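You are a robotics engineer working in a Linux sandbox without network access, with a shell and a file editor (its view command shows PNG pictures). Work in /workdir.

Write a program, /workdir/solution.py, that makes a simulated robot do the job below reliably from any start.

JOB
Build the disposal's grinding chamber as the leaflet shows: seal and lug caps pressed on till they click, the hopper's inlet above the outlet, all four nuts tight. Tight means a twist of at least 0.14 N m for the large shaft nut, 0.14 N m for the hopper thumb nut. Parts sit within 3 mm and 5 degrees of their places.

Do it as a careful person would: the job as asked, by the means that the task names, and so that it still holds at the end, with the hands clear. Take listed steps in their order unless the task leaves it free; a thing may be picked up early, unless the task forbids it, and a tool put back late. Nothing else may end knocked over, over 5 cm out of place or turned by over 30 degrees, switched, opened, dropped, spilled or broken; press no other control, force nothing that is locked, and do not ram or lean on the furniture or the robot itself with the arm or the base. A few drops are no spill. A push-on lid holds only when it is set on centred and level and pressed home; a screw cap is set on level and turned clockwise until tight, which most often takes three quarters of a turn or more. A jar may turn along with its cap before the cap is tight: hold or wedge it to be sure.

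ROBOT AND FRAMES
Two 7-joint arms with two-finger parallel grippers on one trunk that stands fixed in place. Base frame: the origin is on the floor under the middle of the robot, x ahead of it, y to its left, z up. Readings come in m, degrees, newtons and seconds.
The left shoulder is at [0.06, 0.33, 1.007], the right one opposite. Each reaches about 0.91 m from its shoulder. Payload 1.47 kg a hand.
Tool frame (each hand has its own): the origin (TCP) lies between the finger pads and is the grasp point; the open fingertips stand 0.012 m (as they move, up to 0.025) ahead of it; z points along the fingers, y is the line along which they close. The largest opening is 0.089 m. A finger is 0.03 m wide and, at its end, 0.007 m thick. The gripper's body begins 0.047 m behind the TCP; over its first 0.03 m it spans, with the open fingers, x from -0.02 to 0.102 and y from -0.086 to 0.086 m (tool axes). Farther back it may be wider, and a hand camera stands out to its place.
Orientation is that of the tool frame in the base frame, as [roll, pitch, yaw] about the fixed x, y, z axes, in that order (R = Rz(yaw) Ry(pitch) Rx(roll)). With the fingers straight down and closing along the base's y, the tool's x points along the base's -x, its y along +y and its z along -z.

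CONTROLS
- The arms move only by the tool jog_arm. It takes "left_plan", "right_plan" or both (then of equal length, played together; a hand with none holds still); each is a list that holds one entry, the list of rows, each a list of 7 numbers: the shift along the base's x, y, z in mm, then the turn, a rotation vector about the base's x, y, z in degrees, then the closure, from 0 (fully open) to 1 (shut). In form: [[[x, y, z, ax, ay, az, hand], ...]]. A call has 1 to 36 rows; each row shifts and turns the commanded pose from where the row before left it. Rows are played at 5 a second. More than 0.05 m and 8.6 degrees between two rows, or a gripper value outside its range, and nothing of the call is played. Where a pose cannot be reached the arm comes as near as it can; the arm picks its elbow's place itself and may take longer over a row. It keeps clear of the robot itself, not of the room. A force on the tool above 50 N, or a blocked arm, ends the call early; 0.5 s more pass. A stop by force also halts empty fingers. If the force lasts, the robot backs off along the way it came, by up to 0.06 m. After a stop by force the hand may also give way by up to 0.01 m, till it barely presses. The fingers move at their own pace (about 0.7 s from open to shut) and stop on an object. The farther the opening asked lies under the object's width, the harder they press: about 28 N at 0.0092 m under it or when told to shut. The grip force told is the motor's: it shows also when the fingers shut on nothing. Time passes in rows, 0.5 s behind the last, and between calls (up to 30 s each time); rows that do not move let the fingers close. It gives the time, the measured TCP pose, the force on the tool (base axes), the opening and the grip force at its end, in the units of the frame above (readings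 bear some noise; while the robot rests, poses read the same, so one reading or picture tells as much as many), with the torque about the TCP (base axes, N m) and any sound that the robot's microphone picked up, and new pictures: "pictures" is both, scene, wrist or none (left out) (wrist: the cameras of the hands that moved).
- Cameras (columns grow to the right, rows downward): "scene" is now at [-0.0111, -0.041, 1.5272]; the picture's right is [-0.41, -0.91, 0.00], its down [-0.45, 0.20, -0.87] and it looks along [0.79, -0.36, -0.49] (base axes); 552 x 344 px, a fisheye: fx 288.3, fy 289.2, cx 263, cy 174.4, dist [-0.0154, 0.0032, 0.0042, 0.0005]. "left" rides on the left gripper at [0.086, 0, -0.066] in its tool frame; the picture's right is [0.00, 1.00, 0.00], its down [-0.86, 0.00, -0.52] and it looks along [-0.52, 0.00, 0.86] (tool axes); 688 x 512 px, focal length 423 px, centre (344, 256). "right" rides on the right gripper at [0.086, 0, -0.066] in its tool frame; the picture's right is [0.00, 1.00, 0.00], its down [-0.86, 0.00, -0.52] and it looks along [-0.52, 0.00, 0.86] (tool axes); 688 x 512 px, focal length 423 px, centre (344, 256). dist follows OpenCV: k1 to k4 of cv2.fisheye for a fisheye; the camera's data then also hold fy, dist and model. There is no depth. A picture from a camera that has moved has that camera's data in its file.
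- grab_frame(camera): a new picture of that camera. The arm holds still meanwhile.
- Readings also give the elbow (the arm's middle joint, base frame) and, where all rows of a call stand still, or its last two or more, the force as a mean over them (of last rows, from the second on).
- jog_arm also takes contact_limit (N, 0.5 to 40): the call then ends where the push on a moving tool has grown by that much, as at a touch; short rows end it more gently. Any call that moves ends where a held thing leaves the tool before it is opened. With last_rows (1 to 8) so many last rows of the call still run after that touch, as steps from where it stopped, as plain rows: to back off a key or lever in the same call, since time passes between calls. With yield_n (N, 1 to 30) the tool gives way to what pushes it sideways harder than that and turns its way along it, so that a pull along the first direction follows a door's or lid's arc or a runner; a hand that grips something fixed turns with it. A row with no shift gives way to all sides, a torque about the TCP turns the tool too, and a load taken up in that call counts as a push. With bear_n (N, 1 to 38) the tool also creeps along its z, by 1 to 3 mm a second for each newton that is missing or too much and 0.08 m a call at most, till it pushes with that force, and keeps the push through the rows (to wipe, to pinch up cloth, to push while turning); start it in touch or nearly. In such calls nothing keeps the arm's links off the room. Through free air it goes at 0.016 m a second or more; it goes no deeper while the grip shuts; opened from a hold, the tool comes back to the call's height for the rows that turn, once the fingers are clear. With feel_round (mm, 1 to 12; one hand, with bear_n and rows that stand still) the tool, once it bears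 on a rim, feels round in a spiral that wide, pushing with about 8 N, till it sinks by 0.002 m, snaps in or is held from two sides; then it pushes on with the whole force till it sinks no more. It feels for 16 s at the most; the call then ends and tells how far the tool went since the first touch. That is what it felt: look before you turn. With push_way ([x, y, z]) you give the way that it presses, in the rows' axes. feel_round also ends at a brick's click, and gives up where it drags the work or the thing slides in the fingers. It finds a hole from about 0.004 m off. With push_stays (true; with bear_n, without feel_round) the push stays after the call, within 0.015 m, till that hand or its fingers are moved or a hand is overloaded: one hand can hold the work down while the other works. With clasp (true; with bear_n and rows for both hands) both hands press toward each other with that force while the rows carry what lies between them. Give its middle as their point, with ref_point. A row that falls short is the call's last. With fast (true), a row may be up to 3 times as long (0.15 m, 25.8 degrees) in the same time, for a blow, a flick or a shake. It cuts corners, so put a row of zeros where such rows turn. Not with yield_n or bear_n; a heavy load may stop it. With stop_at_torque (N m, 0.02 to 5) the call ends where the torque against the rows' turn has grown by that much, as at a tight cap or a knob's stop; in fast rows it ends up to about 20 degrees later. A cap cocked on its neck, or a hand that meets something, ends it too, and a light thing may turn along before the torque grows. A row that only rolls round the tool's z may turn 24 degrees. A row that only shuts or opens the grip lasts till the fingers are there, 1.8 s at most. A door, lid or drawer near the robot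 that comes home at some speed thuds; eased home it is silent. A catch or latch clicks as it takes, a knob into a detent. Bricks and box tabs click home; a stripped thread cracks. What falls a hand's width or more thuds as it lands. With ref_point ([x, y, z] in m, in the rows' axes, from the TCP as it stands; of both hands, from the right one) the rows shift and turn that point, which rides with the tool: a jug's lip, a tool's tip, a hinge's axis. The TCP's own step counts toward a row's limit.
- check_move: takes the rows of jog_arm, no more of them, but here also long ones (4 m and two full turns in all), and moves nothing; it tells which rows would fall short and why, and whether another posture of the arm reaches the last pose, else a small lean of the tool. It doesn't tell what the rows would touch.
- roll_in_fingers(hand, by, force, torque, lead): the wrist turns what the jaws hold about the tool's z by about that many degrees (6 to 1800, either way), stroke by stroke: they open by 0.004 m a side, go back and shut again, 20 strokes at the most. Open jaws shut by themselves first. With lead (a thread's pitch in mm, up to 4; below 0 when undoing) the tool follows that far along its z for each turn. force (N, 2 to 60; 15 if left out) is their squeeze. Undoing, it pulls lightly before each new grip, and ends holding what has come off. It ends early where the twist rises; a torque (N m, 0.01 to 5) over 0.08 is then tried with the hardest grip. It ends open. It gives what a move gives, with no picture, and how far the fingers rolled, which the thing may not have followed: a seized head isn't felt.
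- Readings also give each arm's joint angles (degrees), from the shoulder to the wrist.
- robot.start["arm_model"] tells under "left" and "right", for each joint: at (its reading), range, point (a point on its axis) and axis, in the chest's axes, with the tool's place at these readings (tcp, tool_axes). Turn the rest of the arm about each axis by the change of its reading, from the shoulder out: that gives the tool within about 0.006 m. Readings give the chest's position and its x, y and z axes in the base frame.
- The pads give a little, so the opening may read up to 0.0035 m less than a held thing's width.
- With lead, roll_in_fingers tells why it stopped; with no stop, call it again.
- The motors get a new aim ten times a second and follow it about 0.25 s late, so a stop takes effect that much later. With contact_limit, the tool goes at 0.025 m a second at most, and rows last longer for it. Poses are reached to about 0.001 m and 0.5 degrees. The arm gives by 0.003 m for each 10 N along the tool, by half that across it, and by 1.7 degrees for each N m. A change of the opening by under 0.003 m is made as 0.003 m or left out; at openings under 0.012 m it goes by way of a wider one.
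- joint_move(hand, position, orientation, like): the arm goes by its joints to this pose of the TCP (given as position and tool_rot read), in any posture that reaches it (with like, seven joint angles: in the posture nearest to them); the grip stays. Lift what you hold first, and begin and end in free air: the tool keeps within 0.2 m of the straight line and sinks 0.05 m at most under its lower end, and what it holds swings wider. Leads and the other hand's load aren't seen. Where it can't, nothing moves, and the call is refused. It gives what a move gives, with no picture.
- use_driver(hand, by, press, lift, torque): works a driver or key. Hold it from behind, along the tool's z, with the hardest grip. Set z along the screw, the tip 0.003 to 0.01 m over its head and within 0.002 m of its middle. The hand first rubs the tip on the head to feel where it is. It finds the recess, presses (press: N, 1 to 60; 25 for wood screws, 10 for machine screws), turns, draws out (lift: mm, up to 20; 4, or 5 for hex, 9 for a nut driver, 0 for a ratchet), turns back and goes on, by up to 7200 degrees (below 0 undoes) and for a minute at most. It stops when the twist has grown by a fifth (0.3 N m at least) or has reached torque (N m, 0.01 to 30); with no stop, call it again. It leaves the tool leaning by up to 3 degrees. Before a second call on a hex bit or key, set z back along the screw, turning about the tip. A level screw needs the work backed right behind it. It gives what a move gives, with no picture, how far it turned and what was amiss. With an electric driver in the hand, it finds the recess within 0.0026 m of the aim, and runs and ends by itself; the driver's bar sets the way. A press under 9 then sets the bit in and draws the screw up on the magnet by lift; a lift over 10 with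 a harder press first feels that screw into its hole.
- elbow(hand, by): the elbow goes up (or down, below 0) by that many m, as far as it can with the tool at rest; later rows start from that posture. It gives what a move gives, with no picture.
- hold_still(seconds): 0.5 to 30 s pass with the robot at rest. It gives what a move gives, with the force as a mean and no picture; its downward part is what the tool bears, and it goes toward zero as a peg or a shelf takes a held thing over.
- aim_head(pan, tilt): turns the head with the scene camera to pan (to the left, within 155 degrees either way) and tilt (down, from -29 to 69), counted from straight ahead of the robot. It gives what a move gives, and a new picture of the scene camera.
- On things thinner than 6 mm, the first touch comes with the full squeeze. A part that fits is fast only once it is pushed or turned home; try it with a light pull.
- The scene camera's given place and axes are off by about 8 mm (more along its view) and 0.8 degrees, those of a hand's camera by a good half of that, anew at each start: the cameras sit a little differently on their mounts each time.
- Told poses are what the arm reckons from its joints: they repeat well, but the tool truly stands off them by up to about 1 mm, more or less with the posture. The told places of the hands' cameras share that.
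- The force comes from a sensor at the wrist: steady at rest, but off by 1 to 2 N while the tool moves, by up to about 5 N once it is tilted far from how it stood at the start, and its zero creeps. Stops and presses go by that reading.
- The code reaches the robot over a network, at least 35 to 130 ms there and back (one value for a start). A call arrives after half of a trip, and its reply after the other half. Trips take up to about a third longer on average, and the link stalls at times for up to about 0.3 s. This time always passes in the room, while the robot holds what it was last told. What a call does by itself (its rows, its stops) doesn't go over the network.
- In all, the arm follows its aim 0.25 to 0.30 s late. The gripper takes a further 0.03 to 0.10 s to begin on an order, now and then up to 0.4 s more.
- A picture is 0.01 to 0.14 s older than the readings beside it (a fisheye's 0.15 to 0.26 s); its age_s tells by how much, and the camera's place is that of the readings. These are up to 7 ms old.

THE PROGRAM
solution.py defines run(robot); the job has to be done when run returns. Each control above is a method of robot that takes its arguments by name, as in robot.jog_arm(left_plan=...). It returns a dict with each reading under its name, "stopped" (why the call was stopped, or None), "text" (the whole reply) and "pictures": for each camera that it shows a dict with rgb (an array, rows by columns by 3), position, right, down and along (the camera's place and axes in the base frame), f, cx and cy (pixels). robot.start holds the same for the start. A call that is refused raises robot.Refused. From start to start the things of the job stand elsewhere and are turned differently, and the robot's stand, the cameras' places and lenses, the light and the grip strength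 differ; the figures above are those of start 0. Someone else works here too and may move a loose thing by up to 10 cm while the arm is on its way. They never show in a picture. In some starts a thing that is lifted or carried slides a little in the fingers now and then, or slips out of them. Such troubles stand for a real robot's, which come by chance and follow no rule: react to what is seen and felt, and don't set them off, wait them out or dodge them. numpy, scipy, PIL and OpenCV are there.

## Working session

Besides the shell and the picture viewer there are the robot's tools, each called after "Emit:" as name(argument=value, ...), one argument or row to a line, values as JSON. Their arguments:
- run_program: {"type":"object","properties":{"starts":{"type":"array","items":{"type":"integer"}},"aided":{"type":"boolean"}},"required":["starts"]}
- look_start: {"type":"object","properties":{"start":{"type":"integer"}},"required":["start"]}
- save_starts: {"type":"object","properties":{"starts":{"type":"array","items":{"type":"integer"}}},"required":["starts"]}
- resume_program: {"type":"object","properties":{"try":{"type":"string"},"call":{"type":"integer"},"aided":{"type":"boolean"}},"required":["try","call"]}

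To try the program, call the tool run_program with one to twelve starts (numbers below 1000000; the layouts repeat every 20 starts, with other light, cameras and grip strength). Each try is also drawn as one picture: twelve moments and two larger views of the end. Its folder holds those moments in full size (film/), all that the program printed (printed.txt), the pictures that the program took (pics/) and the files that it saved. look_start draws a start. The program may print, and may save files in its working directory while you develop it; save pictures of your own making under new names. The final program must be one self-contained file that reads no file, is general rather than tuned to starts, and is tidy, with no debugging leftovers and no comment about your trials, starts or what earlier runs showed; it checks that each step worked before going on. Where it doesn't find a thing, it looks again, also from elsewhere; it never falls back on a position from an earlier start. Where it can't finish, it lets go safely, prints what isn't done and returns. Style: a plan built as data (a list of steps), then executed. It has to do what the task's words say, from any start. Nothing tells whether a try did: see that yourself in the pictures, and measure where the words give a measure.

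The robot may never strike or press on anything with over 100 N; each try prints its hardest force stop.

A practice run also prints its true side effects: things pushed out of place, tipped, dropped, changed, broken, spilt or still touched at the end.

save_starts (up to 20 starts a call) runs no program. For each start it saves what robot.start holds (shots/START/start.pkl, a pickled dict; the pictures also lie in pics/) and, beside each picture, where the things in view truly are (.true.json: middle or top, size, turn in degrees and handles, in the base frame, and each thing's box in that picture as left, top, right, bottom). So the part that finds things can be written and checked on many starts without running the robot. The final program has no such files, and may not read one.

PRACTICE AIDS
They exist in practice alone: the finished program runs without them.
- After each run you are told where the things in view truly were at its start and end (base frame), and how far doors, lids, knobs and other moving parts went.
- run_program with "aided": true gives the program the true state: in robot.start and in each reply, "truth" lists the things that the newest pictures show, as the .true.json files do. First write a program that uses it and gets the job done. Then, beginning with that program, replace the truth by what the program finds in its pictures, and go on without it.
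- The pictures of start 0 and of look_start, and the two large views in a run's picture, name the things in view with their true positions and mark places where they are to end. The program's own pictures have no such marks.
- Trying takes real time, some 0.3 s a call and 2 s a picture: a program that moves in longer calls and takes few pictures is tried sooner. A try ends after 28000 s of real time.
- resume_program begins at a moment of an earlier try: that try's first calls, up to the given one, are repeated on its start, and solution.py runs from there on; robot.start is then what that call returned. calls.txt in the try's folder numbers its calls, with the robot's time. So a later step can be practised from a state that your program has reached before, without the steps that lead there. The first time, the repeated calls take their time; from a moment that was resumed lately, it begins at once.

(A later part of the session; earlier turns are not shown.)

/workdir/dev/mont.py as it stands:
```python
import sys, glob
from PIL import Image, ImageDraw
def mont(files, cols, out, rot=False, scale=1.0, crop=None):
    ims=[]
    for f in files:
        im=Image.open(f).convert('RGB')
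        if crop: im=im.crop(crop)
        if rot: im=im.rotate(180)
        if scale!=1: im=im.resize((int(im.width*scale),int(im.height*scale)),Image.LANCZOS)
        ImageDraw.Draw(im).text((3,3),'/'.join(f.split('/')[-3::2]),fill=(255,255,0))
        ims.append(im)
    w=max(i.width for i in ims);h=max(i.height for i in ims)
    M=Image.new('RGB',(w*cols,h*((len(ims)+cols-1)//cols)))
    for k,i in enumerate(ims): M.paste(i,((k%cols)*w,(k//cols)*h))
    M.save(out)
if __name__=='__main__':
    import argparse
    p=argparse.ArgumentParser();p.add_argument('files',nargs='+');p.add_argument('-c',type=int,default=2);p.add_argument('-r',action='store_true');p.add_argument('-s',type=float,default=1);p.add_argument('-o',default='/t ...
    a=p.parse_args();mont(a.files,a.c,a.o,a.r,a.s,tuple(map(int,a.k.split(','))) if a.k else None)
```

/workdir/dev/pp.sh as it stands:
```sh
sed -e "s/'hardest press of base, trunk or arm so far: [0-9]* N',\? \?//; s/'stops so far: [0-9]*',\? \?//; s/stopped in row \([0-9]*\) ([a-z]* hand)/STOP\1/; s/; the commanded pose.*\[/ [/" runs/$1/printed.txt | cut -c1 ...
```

```bash
cd /workdir; sh dev/pp.sh 014_start14
```

```text
     compact disposal motor [0.716, -0.028, 0.825] -167.0 0 [0.74, 0.911]
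down 13.3 [718.5, -25.1, 900.9] [180.0, -13.9, 21.9] F [0.1, -0.2, 0.1] M [0.04, 0.02, 0.01] 33.6 0.0  []
grip 14.5 [718.7, -25.6, 900.7] [179.9, -13.8, 21.9] F [-0.8, -2.4, 0.2] M [-0.06, -0.05, 0.07] 12.5 27.5  []
pull 17.5 [703.9, -27.1, 901.1] [179.7, -14.7, 21.9] F [12.9, -0.2, -0.1] M [0.06, -0.29, 0.06] 12.5 27.7  []
     compact disposal motor [0.702, -0.03, 0.825] -168.0 0 [0.74, 0.911]
pull 19.3 [683.4, -27.7, 901.2] [179.7, -14.7, 21.8] F [13.1, 0.0, -0.2] M [0.0, -0.34, 0.03] 12.5 27.7  []
     compact disposal motor [0.683, -0.03, 0.825] -169.0 0 [0.74, 0.911]
pull 21.1 [661.9, -27.2, 901.1] [179.7, -14.7, 21.7] F [12.2, -0.5, -0.6] M [0.0, -0.24, 0.0] 12.5 27.7  []
     compact disposal motor [0.662, -0.029, 0.825] -169.0 0 [0.74, 0.911]
pull 23.0 [640.4, -26.8, 901.2] [179.7, -14.7, 21.7] F [11.8, -0.9, -0.3] M [0.06, -0.33, 0.04] 12.5 28.1  []
     compact disposal motor [0.642, -0.028, 0.825] -169.0 0 [0.74, 0.911]
pull 24.8 [620.8, -26.9, 901.4] [179.7, -14.8, 21.7] F [13.6, -0.1, -0.3] M [0.07, -0.26, 0.02] 12.5 27.6  []
     compact disposal motor [0.623, -0.028, 0.825] -169.0 0 [0.74, 0.911]
pull 26.6 [599.6, -27.1, 901.4] [179.6, -14.7, 21.7] F [12.6, -0.8, -0.2] M [-0.02, -0.28, 0.01] 12.5 28.1  []
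     compact disposal motor [0.603, -0.028, 0.825] -169.0 0 [0.74, 0.911]
open 28.1 [599.3, -27.0, 901.7] [179.6, -14.8, 21.8] F [0.1, -0.2, -0.1] M [0.02, 0.0, 0.01] 34.1 0.0  []
     compact disposal motor [0.603, -0.028, 0.825] -169.0 0 [0.74, 0.911]
     flywheel tray [0.659, -0.298, 0.745] -89.0 0 [0.74, 0.751]
     hopper tray [0.708, 0.258, 0.746] -81.0 0 [0.74, 0.752]
before 42.1 [457.3, -36.8, 765.8] [179.7, -55.1, 11.3] F [0.0, -0.2, -0.2] M [0.02, -0.02, 0.02] 70.1 0.1  []
touch 46.2 [484.2, -31.9, 766.2] [179.8, -55.1, 11.2] F [-0.1, -0.1, 0.8] M [0.02, 0.01, 0.0] 70.3 0.6 STOP12: the force on the tool changed by as much as was asked []
push 47.9 [484.7, -32.0, 766.7] [179.7, -54.3, 11.4] F [-0.8, -0.2, 0.9] M [0.05, -0.03, -0.02] 70.3 0.2 STOP6: the force on the tool passed its limit at 50 N (the readings are from after the ['stops so far: 1, the hardest at 50 N
     compact disposal motor [0.603, -0.028, 0.825] -169.0 0 [0.74, 0.911]
push 50.6 [495.5, -32.0, 768.3] [179.5, -53.8, 11.7] F [-13.2, -3.8, 6.8] M [0.34, -0.07, -0.22] 63.6 0.2  ['stops so far: 1, the hardest at 50 N']
     compact disposal motor [0.614, -0.025, 0.825] -169.0 0 [0.74, 0.911]
push 52.5 [512.6, -30.1, 768.4] [179.6, -53.4, 12.4] F [-23.6, -4.7, 14.8] M [0.0, 0.05, 0.05] 70.1 12.2  ['stops so far: 1, the hardest at 50 N']
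     compact disposal motor [0.627, -0.023, 0.825] -169.0 0 [0.74, 0.911]
push 55.0 [532.8, -27.3, 768.5] [-179.5, -53.6, 12.1] F [-23.2, -2.9, 13.1] M [0.12, 0.08, 0.26] 75.6 14.5  ['stops so far: 1, the hardest at 50 N']
     compact disposal motor [0.643, -0.021, 0.825] -170.0 0 [0.74, 0.911]
push 57.4 [557.7, -25.6, 769.6] [-179.3, -53.8, 11.9] F [-18.0, 0.5, 11.7] M [0.27, 0.12, 0.24] 72.5 10.9  ['stops so far: 1, the hardest at 50 N']
     compact disposal motor [0.667, -0.021, 0.825] -170.0 0 [0.74, 0.911]
push 59.8 [573.9, -25.1, 768.9] [-179.3, -53.4, 12.0] F [-25.5, -1.8, 14.3] M [0.19, 0.16, 0.15] 75.1 17.7  ['stops so far: 1, the hardest at 50 N']
     compact disposal motor [0.681, -0.022, 0.825] -170.0 0 [0.74, 0.911]
     compact disposal motor [0.681, -0.022, 0.825] -170.0 0 [0.74, 0.911]
     flywheel tray [0.659, -0.298, 0.745] -89.0 0 [0.74, 0.751]
     hopper tray [0.708, 0.258, 0.746] -81.0 0 [0.74, 0.752]
```

```bash
cd /workdir; ls runs/014_start14/pics/*right.png; python3 dev/mont.py $(ls runs/014_start14/pics/*right.png | sed -n '2p;10p;11p;12p;14p;19p') -c 3 
```

```text
runs/014_start14/pics/000_right.png
runs/014_start14/pics/006_right.png
runs/014_start14/pics/011_right.png
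runs/014_start14/pics/012_right.png
runs/014_start14/pics/013_right.png
runs/014_start14/pics/014_right.png
runs/014_start14/pics/016_right.png
runs/014_start14/pics/017_right.png
runs/014_start14/pics/018_right.png
runs/014_start14/pics/023_right.png
runs/014_start14/pics/028_right.png
runs/014_start14/pics/032_right.png
runs/014_start14/pics/034_right.png
runs/014_start14/pics/036_right.png
runs/014_start14/pics/037_right.png
runs/014_start14/pics/038_right.png
runs/014_start14/pics/040_right.png
runs/014_start14/pics/041_right.png
runs/014_start14/pics/046_right.png
```

View /tmp/m.png

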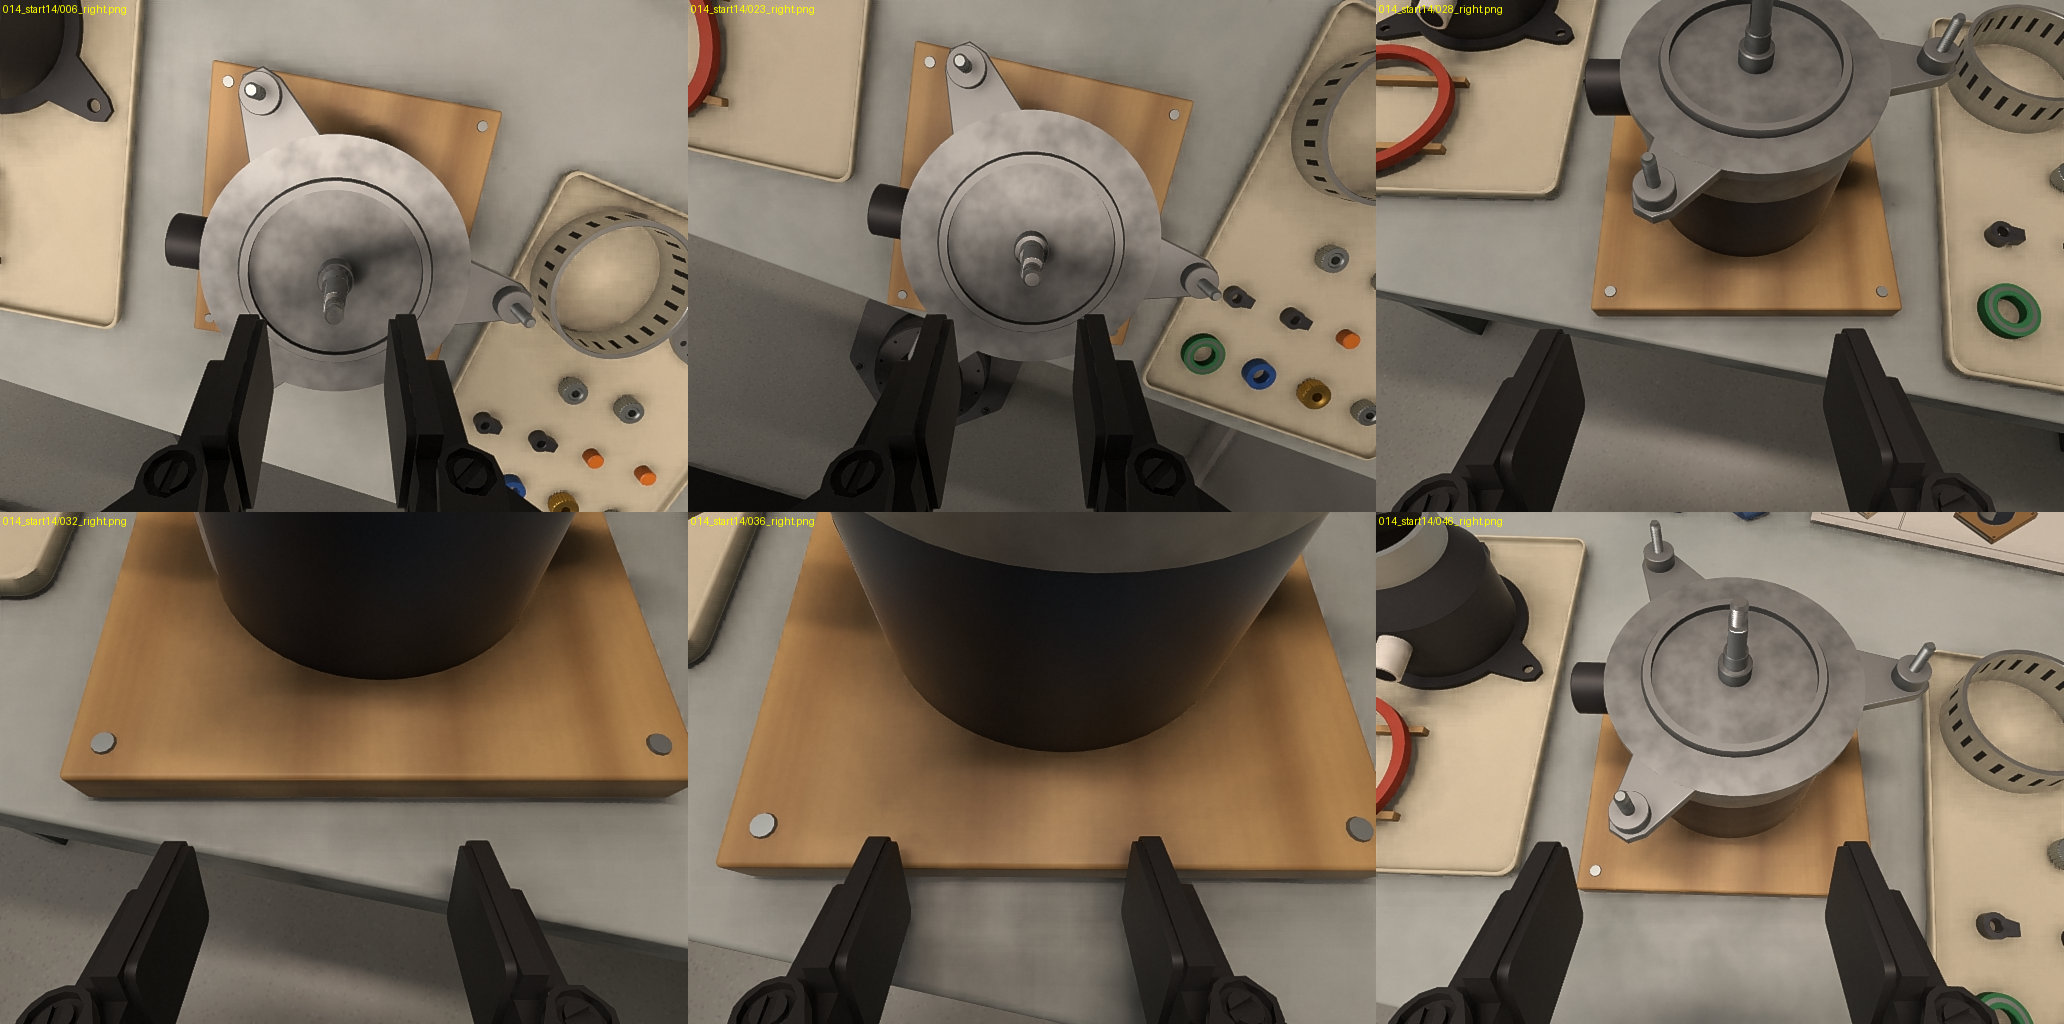

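```bash
cd /workdir && ls && ls dev runs && wc -l dev/*.py && cat dev/kin.py && cat dev/eng.py
```

```text
dev
pics
runs
shots
solution.py
start0
dev:
ba.py
base.py
eng.py
exp.py
head.py
kin.py
lay.py
m1.py
m2.py
m3.py
m4.py
m5.py
mont.py
ortho.py
pp.sh
t_kin.py

runs:
002_start1
003_start1
004_start1
005_start0
005_start1
005_start6
006_start1
007_start1
008_start0
008_start1
008_start6
008_start8
009_start1
010_start1
011_start1
012_start1
013_start1
014_start14
   39 dev/ba.py
   36 dev/base.py
   97 dev/eng.py
   67 dev/exp.py
    8 dev/head.py
   34 dev/kin.py
   20 dev/lay.py
   20 dev/m1.py
    9 dev/m2.py
   31 dev/m3.py
   27 dev/m4.py
    7 dev/m5.py
   19 dev/mont.py
   23 dev/ortho.py
   11 dev/t_kin.py
  448 total
import numpy as np
from scipy.spatial.transform import Rotation as Rot
def rot(v): return Rot.from_rotvec(v).as_matrix()
def Rz(a): return rot([0,0,np.radians(a)])
def Ry(a): return rot([0,np.radians(a),0])
def frame(R=np.eye(3),p=(0,0,0)):
    T=np.eye(4);T[:3,:3]=R;T[:3,3]=p;return T
def attitude(az,lean): return Rz(az)@Ry(-lean)@np.diag([1.,-1,-1])
class Kin:
    def __init__(s,start,h):
        m=start['arm_model'][h]; C=frame(np.array(start['chest axes']).T,start['chest position'])
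        s.at=np.radians(m['at']); s.lim=np.radians(m['range']); s.w=np.array(m['axis'])@C[:3,:3].T; s.w/=np.linalg.norm(s.w,axis=1)[:,None]
        s.p=np.array(m['point'])@C[:3,:3].T+C[:3,3]; s.T0=C@frame(Rot.from_matrix(np.array(m['tool_axes']).T).as_matrix(),m['tcp'])
        s.sign=np.sign(s.w[0,2]); s.shoulder=s.p[1]
    def fk(s,q):
        N=len(q);R=np.tile(np.eye(3),(N,1,1));t=np.zeros((N,3));W=[];P=[]
        for i in range(7):
            W.append(R@s.w[i]);P.append(R@s.p[i]+t)
            R=R@rot((q[:,i]-s.at[i])[:,None]*s.w[i]); t=P[-1]-R@s.p[i]
        return R@s.T0[:3,:3],R@s.T0[:3,3]+t,np.stack(W,1),np.stack(P,1)
    def ik(s,T,j3=0.0):
        T=np.asarray(T).reshape(-1,4,4);N=len(T);d=T[:,:3,3]-s.shoulder;az=np.arctan2(d[:,1],d[:,0])
        q=np.tile(np.radians([0,10,j3,100,0,70,0.]),(N,1));q[:,0]=s.sign*az-q[:,2]
        R=s.fk(q)[0];x=np.einsum('nji,nj->ni',R,T[:,:3,0]);W=s.fk(q)[2]
        q[:,6]=np.arctan2(x[:,1],x[:,0])*np.sign((W[:,6]*R[:,:,2]).sum(1))
        use=[0,1,3,4,5,6]
        for it in range(30):
            R,p,W,P=s.fk(q);e=np.c_[T[:,:3,3]-p,0.25*Rot.from_matrix(T[:,:3,:3]@R.transpose(0,2,1)).as_rotvec()]
            J=np.concatenate([np.cross(W,p[:,None]-P),0.25*W],2).transpose(0,2,1)[:,:,use]
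            dq=np.linalg.solve(J.transpose(0,2,1)@J+1e-4*np.eye(6),(J.transpose(0,2,1)@e[...,None]))[...,0]
            q[:,use]+=dq*np.minimum(1,0.4/(abs(dq).max(1,keepdims=True)+1e-9))
            q[:,6]=(q[:,6]+np.pi)%(2*np.pi)-np.pi
            q[:,:6]=np.clip(q[:,:6],s.lim[:6,0],s.lim[:6,1]); q[:,3]=np.maximum(q[:,3],np.radians(26))
        return np.degrees(q),np.linalg.norm(e,axis=1)
import numpy as np, cv2, json, glob
from scipy.spatial.transform import Rotation as Rot
MM=1e-3
def rot(v): return Rot.from_rotvec(v).as_matrix()
def Rz(a): return rot([0,0,np.radians(a)])
def frame(R=np.eye(3),p=(0,0,0)):
    T=np.eye(4);T[:3,:3]=R;T[:3,3]=p;return T
def apply(T,P): return P@T[:3,:3].T+T[:3,3]
inv=np.linalg.inv
class Round:
    def __init__(s,r,z0,z1,hole=0,at=(0,0),draw='tbsh',n=None):
        s.r,s.z0,s.z1,s.hole=r*MM,z0*MM,z1*MM,hole*MM; s.at=np.array(at)*MM; s.draw=draw; s.n=n or (32 if r<12.2 else 48 if r<25 else 120)
    def edges(s,eye):
        a=(np.arange(s.n)+.5)*2*np.pi/s.n; u=np.c_[np.cos(a),np.sin(a),0*a]; t=np.c_[-u[:,1],u[:,0],0*a]; out=[]
        for k,r,z in (('t',s.r,s.z1),('b',s.r,s.z0),('h',s.hole,s.z1),('l',s.hole,s.z0)):
            if k in s.draw and r>0: out.append((u*r+[*s.at,z],t))
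        if 's' in s.draw:
            d=eye[:2]-s.at; a0=np.arctan2(d[1],d[0]); da=np.arccos(min(1,s.r/np.hypot(*d))); z=s.z0+(s.z1-s.z0)*(np.arange(6)+.5)/6
            for a in (a0-da,a0+da): out.append((np.c_[0*z+s.at[0]+s.r*np.cos(a),0*z+s.at[1]+s.r*np.sin(a),z],np.tile([0,0,1.],(6,1))))
        return out
    def hides(s,P,D,e=1.5e-4):
        ta,tb=(s.z0+e-P[:,2])/D[:,2],(s.z1-e-P[:,2])/D[:,2]
        t0,t1=np.clip(np.minimum(ta,tb),0,1),np.clip(np.maximum(ta,tb),0,1)
        q,d=P[:,:2]-s.at,D[:,:2]; tm=np.clip(-(q*d).sum(1)/((d*d).sum(1)+1e-15),t0,t1)
        rho=lambda t:np.linalg.norm(q+d*t[:,None],axis=1)
        return (t1>t0)&(rho(tm)<s.r-e)&(np.maximum(rho(t0),rho(t1))>s.hole+e)
class Slab:
    def __init__(s,pts,z0,z1,turn=0,draw='tb',n=8):
        s.v=np.array(pts)*MM@Rz(turn)[:2,:2].T; s.z0,s.z1,s.draw,s.n=z0*MM,z1*MM,draw,n
    def edges(s,eye):
        out=[]; f=((np.arange(s.n)+.5)/s.n)[:,None]
        for k,z in (('t',s.z1),('b',s.z0)):
            if k in s.draw:
                for a,b in zip(s.v[:-1],s.v[1:]):
                    out.append((np.c_[a+(b-a)*f,0*f+z],np.tile([*(b-a)/np.linalg.norm(b-a),0],(s.n,1))))
        return out
    def hides(s,P,D,e=1.5e-4):
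        d=np.roll(s.v,-1,0)-s.v; n=np.c_[d[:,1],-d[:,0],0*d[:,0]]/np.linalg.norm(d,axis=1)[:,None]
        N=np.r_[n,[[0,0,1],[0,0,-1]]]; c=np.r_[(n[:,:2]*s.v).sum(1),s.z1,-s.z0]-e
        den=D@N.T; t=(c-P@N.T)/np.where(abs(den)<1e-12,1e-12,den)
        return np.where(den<0,t,0).max(1).clip(0)<np.where(den>=0,t,1).min(1).clip(None,1)
class View:
    def __init__(s,f):
        j=json.load(open(f.replace('.png','.json'))); R=np.array([j['right'],j['down'],j['along']]).T;u,_,vt=np.linalg.svd(R)
        s.told=frame(u@vt,j['position']); s.rgb=cv2.imread(f)[...,::-1].copy(); s.f=j['f']; s.c=np.array([j['cx'],j['cy']])-0.5
        s.img=cv2.GaussianBlur(np.log(s.rgb.astype(np.float32)+25),(0,0),0.7); s.name=f
        s.mask=np.zeros(s.rgb.shape[:2],np.uint8)
        for poly in ([(0,512),(100,335),(155,335),(185,425),(125,512)],[(688,512),(580,335),(510,335),(480,425),(540,512)]): cv2.fillPoly(s.mask,[np.array(poly)],1)
    def pose(s,cal): return s.told@frame(rot(cal[3:6]),cal[:3])
    def project(s,P,cal):
        Q=apply(inv(s.pose(cal)),P); n=Q[:,:2]/Q[:,2:]
        if len(cal)>6: n=n*(1+cal[6]+cal[7]*(n**2).sum(1,keepdims=True))
        return n*s.f+s.c
def samples(model,T,v,cal):
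    eye=apply(inv(T),v.pose(cal)[:3,3]); E=[e for m in model for e in m.edges(eye)]
    return np.concatenate([e[0] for e in E]),np.concatenate([e[1] for e in E]),eye
def match(model,T,v,cal,sig):
    P,Tn,eye=samples(model,T,v,cal); ok=np.ones(len(P),bool)
    for m in model: ok&=~m.hides(P,eye-P)
    uv=v.project(apply(T,P),cal); t=v.project(apply(T,P+Tn*1e-4),cal)-uv; t/=np.linalg.norm(t,axis=1)[:,None]+1e-12; n=np.c_[-t[:,1],t[:,0]]
    ok&=(uv>4).all(1)&(uv<[683,507]).all(1); ok[ok]&=v.mask[uv[ok,1].astype(int),uv[ok,0].astype(int)]==0
    idx=np.flatnonzero(ok); uv,n,t=uv[idx],n[idx],t[idx]
    if not len(idx): return idx,uv,n,np.zeros(0),np.zeros(0)
    d=np.arange(-np.ceil(2.5*sig)-1.5,np.ceil(2.5*sig)+1.6,0.5); prof=0
    for o in (-1,0,1):
        g=(uv[:,None]+n[:,None]*d[None,:,None]+t[:,None]*o).astype(np.float32); prof=prof+cv2.remap(v.img,g[...,0],g[...,1],cv2.INTER_CUBIC,borderMode=cv2.BORDER_REPLICATE)/3
    g=np.linalg.norm(prof[:,2:]-prof[:,:-2],axis=2)/np.sqrt(3); d=d[1:-1]
    pk=(g[:,1:-1]>=g[:,:-2])&(g[:,1:-1]>g[:,2:]); st=g[:,1:-1]**2/(g[:,1:-1]**2+0.03**2)*g[:,1:-1]**0.3
    k=(pk*st*np.exp(-0.5*(d[1:-1]/(sig*1.3))**2)).argmax(1); i=np.arange(len(k)); a,b,c=g[i,k],g[i,k+1],g[i,k+2]
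    off=d[k+1]+np.clip(0.25*(a-c)/(a-2*b+c-1e-9),-.5,.5); w=pk[i,k]*b**2/(b**2+0.03**2)
    return idx,uv+n*off[:,None],n,w,off
def solve(build,x,views,free,sigs=(6,4,3,2,1.5,1,1,0.8,0.8),verbose=False):
    """x: dict; build(x)->list of (model,T,view,cal)"""
    x=dict(x)
    for sig in sigs:
        S=build(x); Ms=[match(*s,sig) for s in S]
        def res(x):
            return np.concatenate([((s[2].project(apply(s[1],samples(*s)[0][m[0]]),s[3])-m[1])*m[2]).sum(1) for s,m in zip(build(x),Ms)])
        r=res(x); J=np.array([(res({**x,k:x[k]+0.01})-r)/0.01 for k in free]).T; w0=np.concatenate([m[3] for m in Ms]); dx=np.zeros(len(free))
        for it in range(5):
            w=w0/(1+((r+J@dx)/(0.6*sig))**2); dx=-np.linalg.solve((J.T*w)@J+1e-2*np.eye(len(free)),(J.T*w)@r)
        for k,d in zip(free,dx): x[k]+=d
    e=r+J@dx
    return x,np.median(abs(e[w0>.5])),np.mean((abs(e)<1)*w0)
def draw(model,T,v,cal,s=3,box=None,im=None):
    if im is None: im=cv2.resize(((v.rgb/255.)**0.7*255).astype(np.uint8),None,fx=s,fy=s,interpolation=cv2.INTER_CUBIC)
    idx,q,n,w,off=match(model,T,v,cal,1); uv=q-n*off[:,None]
    for p,o,ww in zip(uv,off,w): cv2.circle(im,tuple(np.round(((p+.5)*s-.5)*16).astype(int)),20,(0,255,0) if abs(o)<.7 and ww>.4 else (255,0,0),-1,cv2.LINE_AA,4)
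    return im,uv
def sheet(items,out,cols=3,size=600):
    from PIL import Image
    M=Image.new('RGB',(size*cols,size*((len(items)+cols-1)//cols)))
    for k,it in enumerate(items):
        im,uv=draw(*it,s=4); c=(uv.max(0)+uv.min(0))/2*4; h=(uv.max(0)-uv.min(0)).max()*2+25
        M.paste(Image.fromarray(im).crop((c[0]-h,c[1]-h,c[0]+h,c[1]+h)).resize((size,size),Image.LANCZOS),((k%cols)*size,(k//cols)*size))
    M.save(out)
def calof(x): return np.r_[np.array([x['c0'],x['c1'],x['c2']])*MM,np.radians([x['c3'],x['c4'],x['c5']]),x.get('cf',0)*.01,x.get('ck',0)*.01]
```

```bash
cd /workdir && cat dev/exp.py && cat dev/m5.py && cat dev/lay.py && cat dev/ortho.py && cat dev/pp.sh
```

```text
import numpy as np
from scipy.spatial.transform import Rotation as Rot
def rot(v): return Rot.from_rotvec(v).as_matrix()
def Rz(a): return rot([0,0,np.radians(a)])
def Ry(a): return rot([0,np.radians(a),0])
def frame(R=np.eye(3),p=(0,0,0)):
    T=np.eye(4);T[:3,:3]=R;T[:3,3]=p;return T
def attitude(az,lean): return Rz(az)@Ry(-lean)@np.diag([1.,-1,-1])
class Kin:
    def __init__(s,start,h):
        m=start['arm_model'][h]; C=frame(np.array(start['chest axes']).T,start['chest position'])
        s.at=np.radians(m['at']); s.lim=np.radians(m['range']); s.w=np.array(m['axis'])@C[:3,:3].T; s.w/=np.linalg.norm(s.w,axis=1)[:,None]
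        s.p=np.array(m['point'])@C[:3,:3].T+C[:3,3]; s.T0=C@frame(Rot.from_matrix(np.array(m['tool_axes']).T).as_matrix(),m['tcp'])
        s.sign=np.sign(s.w[0,2]); s.shoulder=s.p[1]
    def fk(s,q):
        N=len(q);R=np.tile(np.eye(3),(N,1,1));t=np.zeros((N,3));W=[];P=[]
        for i in range(7):
            W.append(R@s.w[i]);P.append(R@s.p[i]+t)
            R=R@rot((q[:,i]-s.at[i])[:,None]*s.w[i]); t=P[-1]-R@s.p[i]
        return R@s.T0[:3,:3],R@s.T0[:3,3]+t,np.stack(W,1),np.stack(P,1)
    def ik(s,T,j3=0.0):
        T=np.asarray(T).reshape(-1,4,4);N=len(T);d=T[:,:3,3]-s.shoulder;az=np.arctan2(d[:,1],d[:,0])
        q=np.tile(np.radians([0,10,j3,100,0,70,0.]),(N,1));q[:,0]=s.sign*az-q[:,2]
        R=s.fk(q)[0];x=np.einsum('nji,nj->ni',R,T[:,:3,0]);W=s.fk(q)[2]
        q[:,6]=np.arctan2(x[:,1],x[:,0])*np.sign((W[:,6]*R[:,:,2]).sum(1))
        use=[0,1,3,4,5,6]
        for it in range(30):
            R,p,W,P=s.fk(q);e=np.c_[T[:,:3,3]-p,0.25*Rot.from_matrix(T[:,:3,:3]@R.transpose(0,2,1)).as_rotvec()]
            J=np.concatenate([np.cross(W,p[:,None]-P),0.25*W],2).transpose(0,2,1)[:,:,use]
            dq=np.linalg.solve(J.transpose(0,2,1)@J+1e-4*np.eye(6),(J.transpose(0,2,1)@e[...,None]))[...,0]
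            q[:,use]+=dq*np.minimum(1,0.4/(abs(dq).max(1,keepdims=True)+1e-9))
            q[:,6]=(q[:,6]+np.pi)%(2*np.pi)-np.pi
            q[:,:6]=np.clip(q[:,:6],s.lim[:6,0],s.lim[:6,1]); q[:,3]=np.maximum(q[:,3],np.radians(26))
        return np.degrees(q),np.linalg.norm(e,axis=1)
CAM_P = np.array([0.086, 0, -0.066]); CAM_A = np.array([-0.5185, 0, 0.855])
SKIP=('clock','left_','right_','chest','head pan','stopped in','right joints','left joints')
class H:
    def __init__(s,robot,h,K=None):
        s.r=robot;s.h=h;s.o=robot.start;s.g=0.;s.K=K or Kin(robot.start,h);s.sync()
    def sync(s): s.p=np.array(s.o[s.h+'_position']);s.R=Rot.from_euler('xyz',s.o[s.h+'_tool_rot'],degrees=True).as_matrix()
    def show(s,tag=''):
        o,h=s.o,s.h
        print(tag,o['clock'],(np.array(o[h+'_position'])*1000).round(1).tolist(),o[h+'_tool_rot'],'F',o[h+'_force'],'M',o[h+'_moment'],round(o[h+'_opening']*1000,1),o[h+'_finger_force'],(o['stopped'] or '')[:110],[l for l in o['text'].split('\n') if not l.startswith(SKIP)])
    def jm(s,p,R):
        q,e=s.K.ik(frame(R,p),20 if s.h=="right" else 0)
        s.o=s.r.joint_move(hand=s.h,position=[float(v) for v in p],orientation=[float(v) for v in Rot.from_matrix(R).as_euler('xyz',degrees=True)],like=[float(v) for v in q[0]])
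        s.p=np.array(p,float);s.R=R
        if s.o['stopped']: s.show('JM');s.sync()
    def jog(s,rows,**kw):
        rows=np.array(rows,float);s.o=s.r.jog_arm(**{s.h+'_plan':[rows.tolist()]},**kw)
        if s.o['stopped'] or 'bear_n' in kw: s.sync()
        else:
            s.p=s.p+rows[:,:3].sum(0)/1000
            for r in rows: s.R=rot(np.radians(r[3:6]))@s.R
    def go(s,p,R=None,step=30,**kw):
        R=s.R if R is None else R;d=(np.array(p)-s.p)*1000;v=Rot.from_matrix(R@s.R.T).as_rotvec(degrees=True)
        n=int(min(36,max(1,np.ceil(np.linalg.norm(d)/step),np.ceil(np.linalg.norm(v)/8))));s.jog([[*d/n,*v/n,s.g]]*n,**kw)
    def up(s,dz,**kw): s.go(s.p+[0,0,dz/1000],**kw)
    def grip(s,w):
        s.g=float(np.clip(1-w/89,0,1));s.jog([[0]*6+[s.g]])
    def pic(s):
        s.o=s.r.hold_still(seconds=0.5);return s.r.grab_frame(camera=s.h)
    def pick(s,p,az,w,tip=1.5):
        R=attitude(az,0);s.jm([p[0]/1000,p[1]/1000,0.93],R);s.grip(w+12);s.show('open %s'%(w+12));s.go([p[0]/1000,p[1]/1000,(p[2]+tip+25+10)/1000]);s.up(-10,step=4,contact_limit=5);s.grip(0);s.show('grip');s.go([p[0]/1000,p[1]/1000,0.98]);s.show('lifted')
def truth(o,*names):
    for t in o['truth']:
        if any(t['name'].endswith(n) for n in names): print('    ',t['name'],t['centre'],t['yaw'],t['tilt'],t['foot_top_z'])
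exec(open('m4.py').read().split("P={'hop'")[0])
x.update(hx=516.65,hy=247,hyaw=-92.6,hz=744,rf=68.5,hf=4,rb=58.4,hb=58,rn=42,hn=82,h=105,hole=38,R=92,ro=4.2,e0=20,e1=96,e2=11,e3=103,e4=5,gx=374.6,gy=305,gz=752,gr=64,gh=8,gi=55)
def build(x):
    c=calof(x)
    return b(x)+[(hop(x),frame(Rz(x['hyaw']),np.array([x['hx'],x['hy'],x['hz']])*MM),v,c) for v in L[:5]]+[([Round(x['gr'],0,x['gh'],x['gi'],draw='tbshl')],frame(np.eye(3),np.array([x['gx'],x['gy'],x['gz']])*MM),v,c) for v in L[5:10]]
x,e,q=solve(build,x,0,list(x),sigs=(2,2,1.5,1.5,1,1,1));print(e,q,pr(x))
S=build(x);sheet([S[i] for i in (3,4,7,8,12,0)],'/tmp/a.png',3,600)
import json,glob,pickle,numpy as np
def things(s):
    out={}
    for f in sorted(glob.glob(f'/workdir/shots/{s}/pics/*.true.json')):
        for t in json.load(open(f))['things']:
            L=out.setdefault(t['name'],[])
            if not any(np.hypot(*(np.array(u['centre'])-t['centre'])[:2])<.005 for u in L): L.append(t)
    return out
if __name__=='__main__':
  SL,SR=np.array([.06,.33]),np.array([.06,-.33])
  for s in range(20):
    T=things(s);st=pickle.load(open(f'/workdir/shots/{s}/start.pkl','rb'))
    m=T['compact disposal motor'][0];c=np.array(m['centre'][:2]);y=m['yaw']
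    studs=[c+.092*np.array([np.cos(np.radians(y+a)),np.sin(np.radians(y+a))]) for a in(90,210,330)]
    d=lambda p:'%3d/%3d'%(np.linalg.norm(p[:2]-SL)*1000,np.linalg.norm(p[:2]-SR)*1000)
    g=lambda n:(d(np.array(T[n][0]['centre'])) if n in T else '  -    ')
    hy=T['hopper'][0]['yaw'] if 'hopper' in T else np.nan
    tr=T.get('flywheel tray',[{}])[0]
    print('%2d'%s,c,'%4d'%y,d(c),'studs',*[d(p) for p in studs],'hop',g('hopper'),'dyaw %4.0f'%((y-hy+180)%360-180),'gas',g('body gasket'),'fly',g('flywheel'),'ring',g('grind ring'),'tray',tr.get('centre',[0])[:2],tr.get('yaw'),'elb',np.round(st['right_elbow'],2))
  print(set(n for s in range(20) for n in things(s)))
import numpy as np,cv2,json,glob,sys
from PIL import Image
def load(f):
    j=json.load(open(f.replace('.png','.json')));return j,cv2.imread(f)[...,::-1]
def proj(j,P):
    Q=(P-j['position'])@np.array([j['right'],j['down'],j['along']]).T
    r=np.hypot(Q[...,0],Q[...,1])+1e-9;t=np.arctan2(r,Q[...,2]);k=j['dist'];td=t*(1+k[0]*t**2+k[1]*t**4+k[2]*t**6+k[3]*t**8)
    uv=np.stack([j['f']*td*Q[...,0]/r+j['cx'],j['fy']*td*Q[...,1]/r+j['cy']],-1);uv[t>1.2]=-10;return uv
def ray(j,uv):
    n=(np.array(uv,float)-[j['cx'],j['cy']])/[j['f'],j['fy']];td=np.hypot(*n);t=td;k=j['dist']
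    for i in range(9): t=td/(1+k[0]*t**2+k[1]*t**4+k[2]*t**6+k[3]*t**8)
    return np.r_[n/td*np.sin(t),np.cos(t)]@np.array([j['right'],j['down'],j['along']])
if __name__=='__main__':
  rows=[]
  for s in (0,1,6,8):
    X,Y=np.meshgrid(np.arange(1.4,0,-.003),np.arange(.9,-1.1,-.003),indexing='ij');P=np.stack([X,Y,0*X+.74],-1);ims=[]
    for k in (4,3,2):
        j,im=load(f'runs/008_start{s}/pics/00{k}_scene.png');uv=proj(j,P).astype(np.float32);o=cv2.remap(im,uv[...,0],uv[...,1],cv2.INTER_CUBIC).copy()
        for x in np.arange(0,1.41,.2): cv2.line(o,(0,int((1.4-x)/.003)),(700,int((1.4-x)/.003)),(255,255,0),1);cv2.putText(o,'%.1f'%x,(0,int((1.4-x)/.003)-2),0,.4,(255,255,0))
        for y in np.arange(-1,.9,.2): cv2.line(o,(int((.9-y)/.003),0),(int((.9-y)/.003),700),(255,255,0),1);cv2.putText(o,'%.1f'%y,(int((.9-y)/.003),12),0,.4,(255,255,0))
        ims.append(o)
    rows.append(np.hstack(ims))
  Image.fromarray(np.vstack(rows)).save('/tmp/m.png')
sed -e "s/'hardest press of base, trunk or arm so far: [0-9]* N',\? \?//; s/'stops so far: [0-9]*',\? \?//; s/stopped in row \([0-9]*\) ([a-z]* hand)/STOP\1/; s/; the commanded pose.*\[/ [/" runs/$1/printed.txt | cut -c1-230
```

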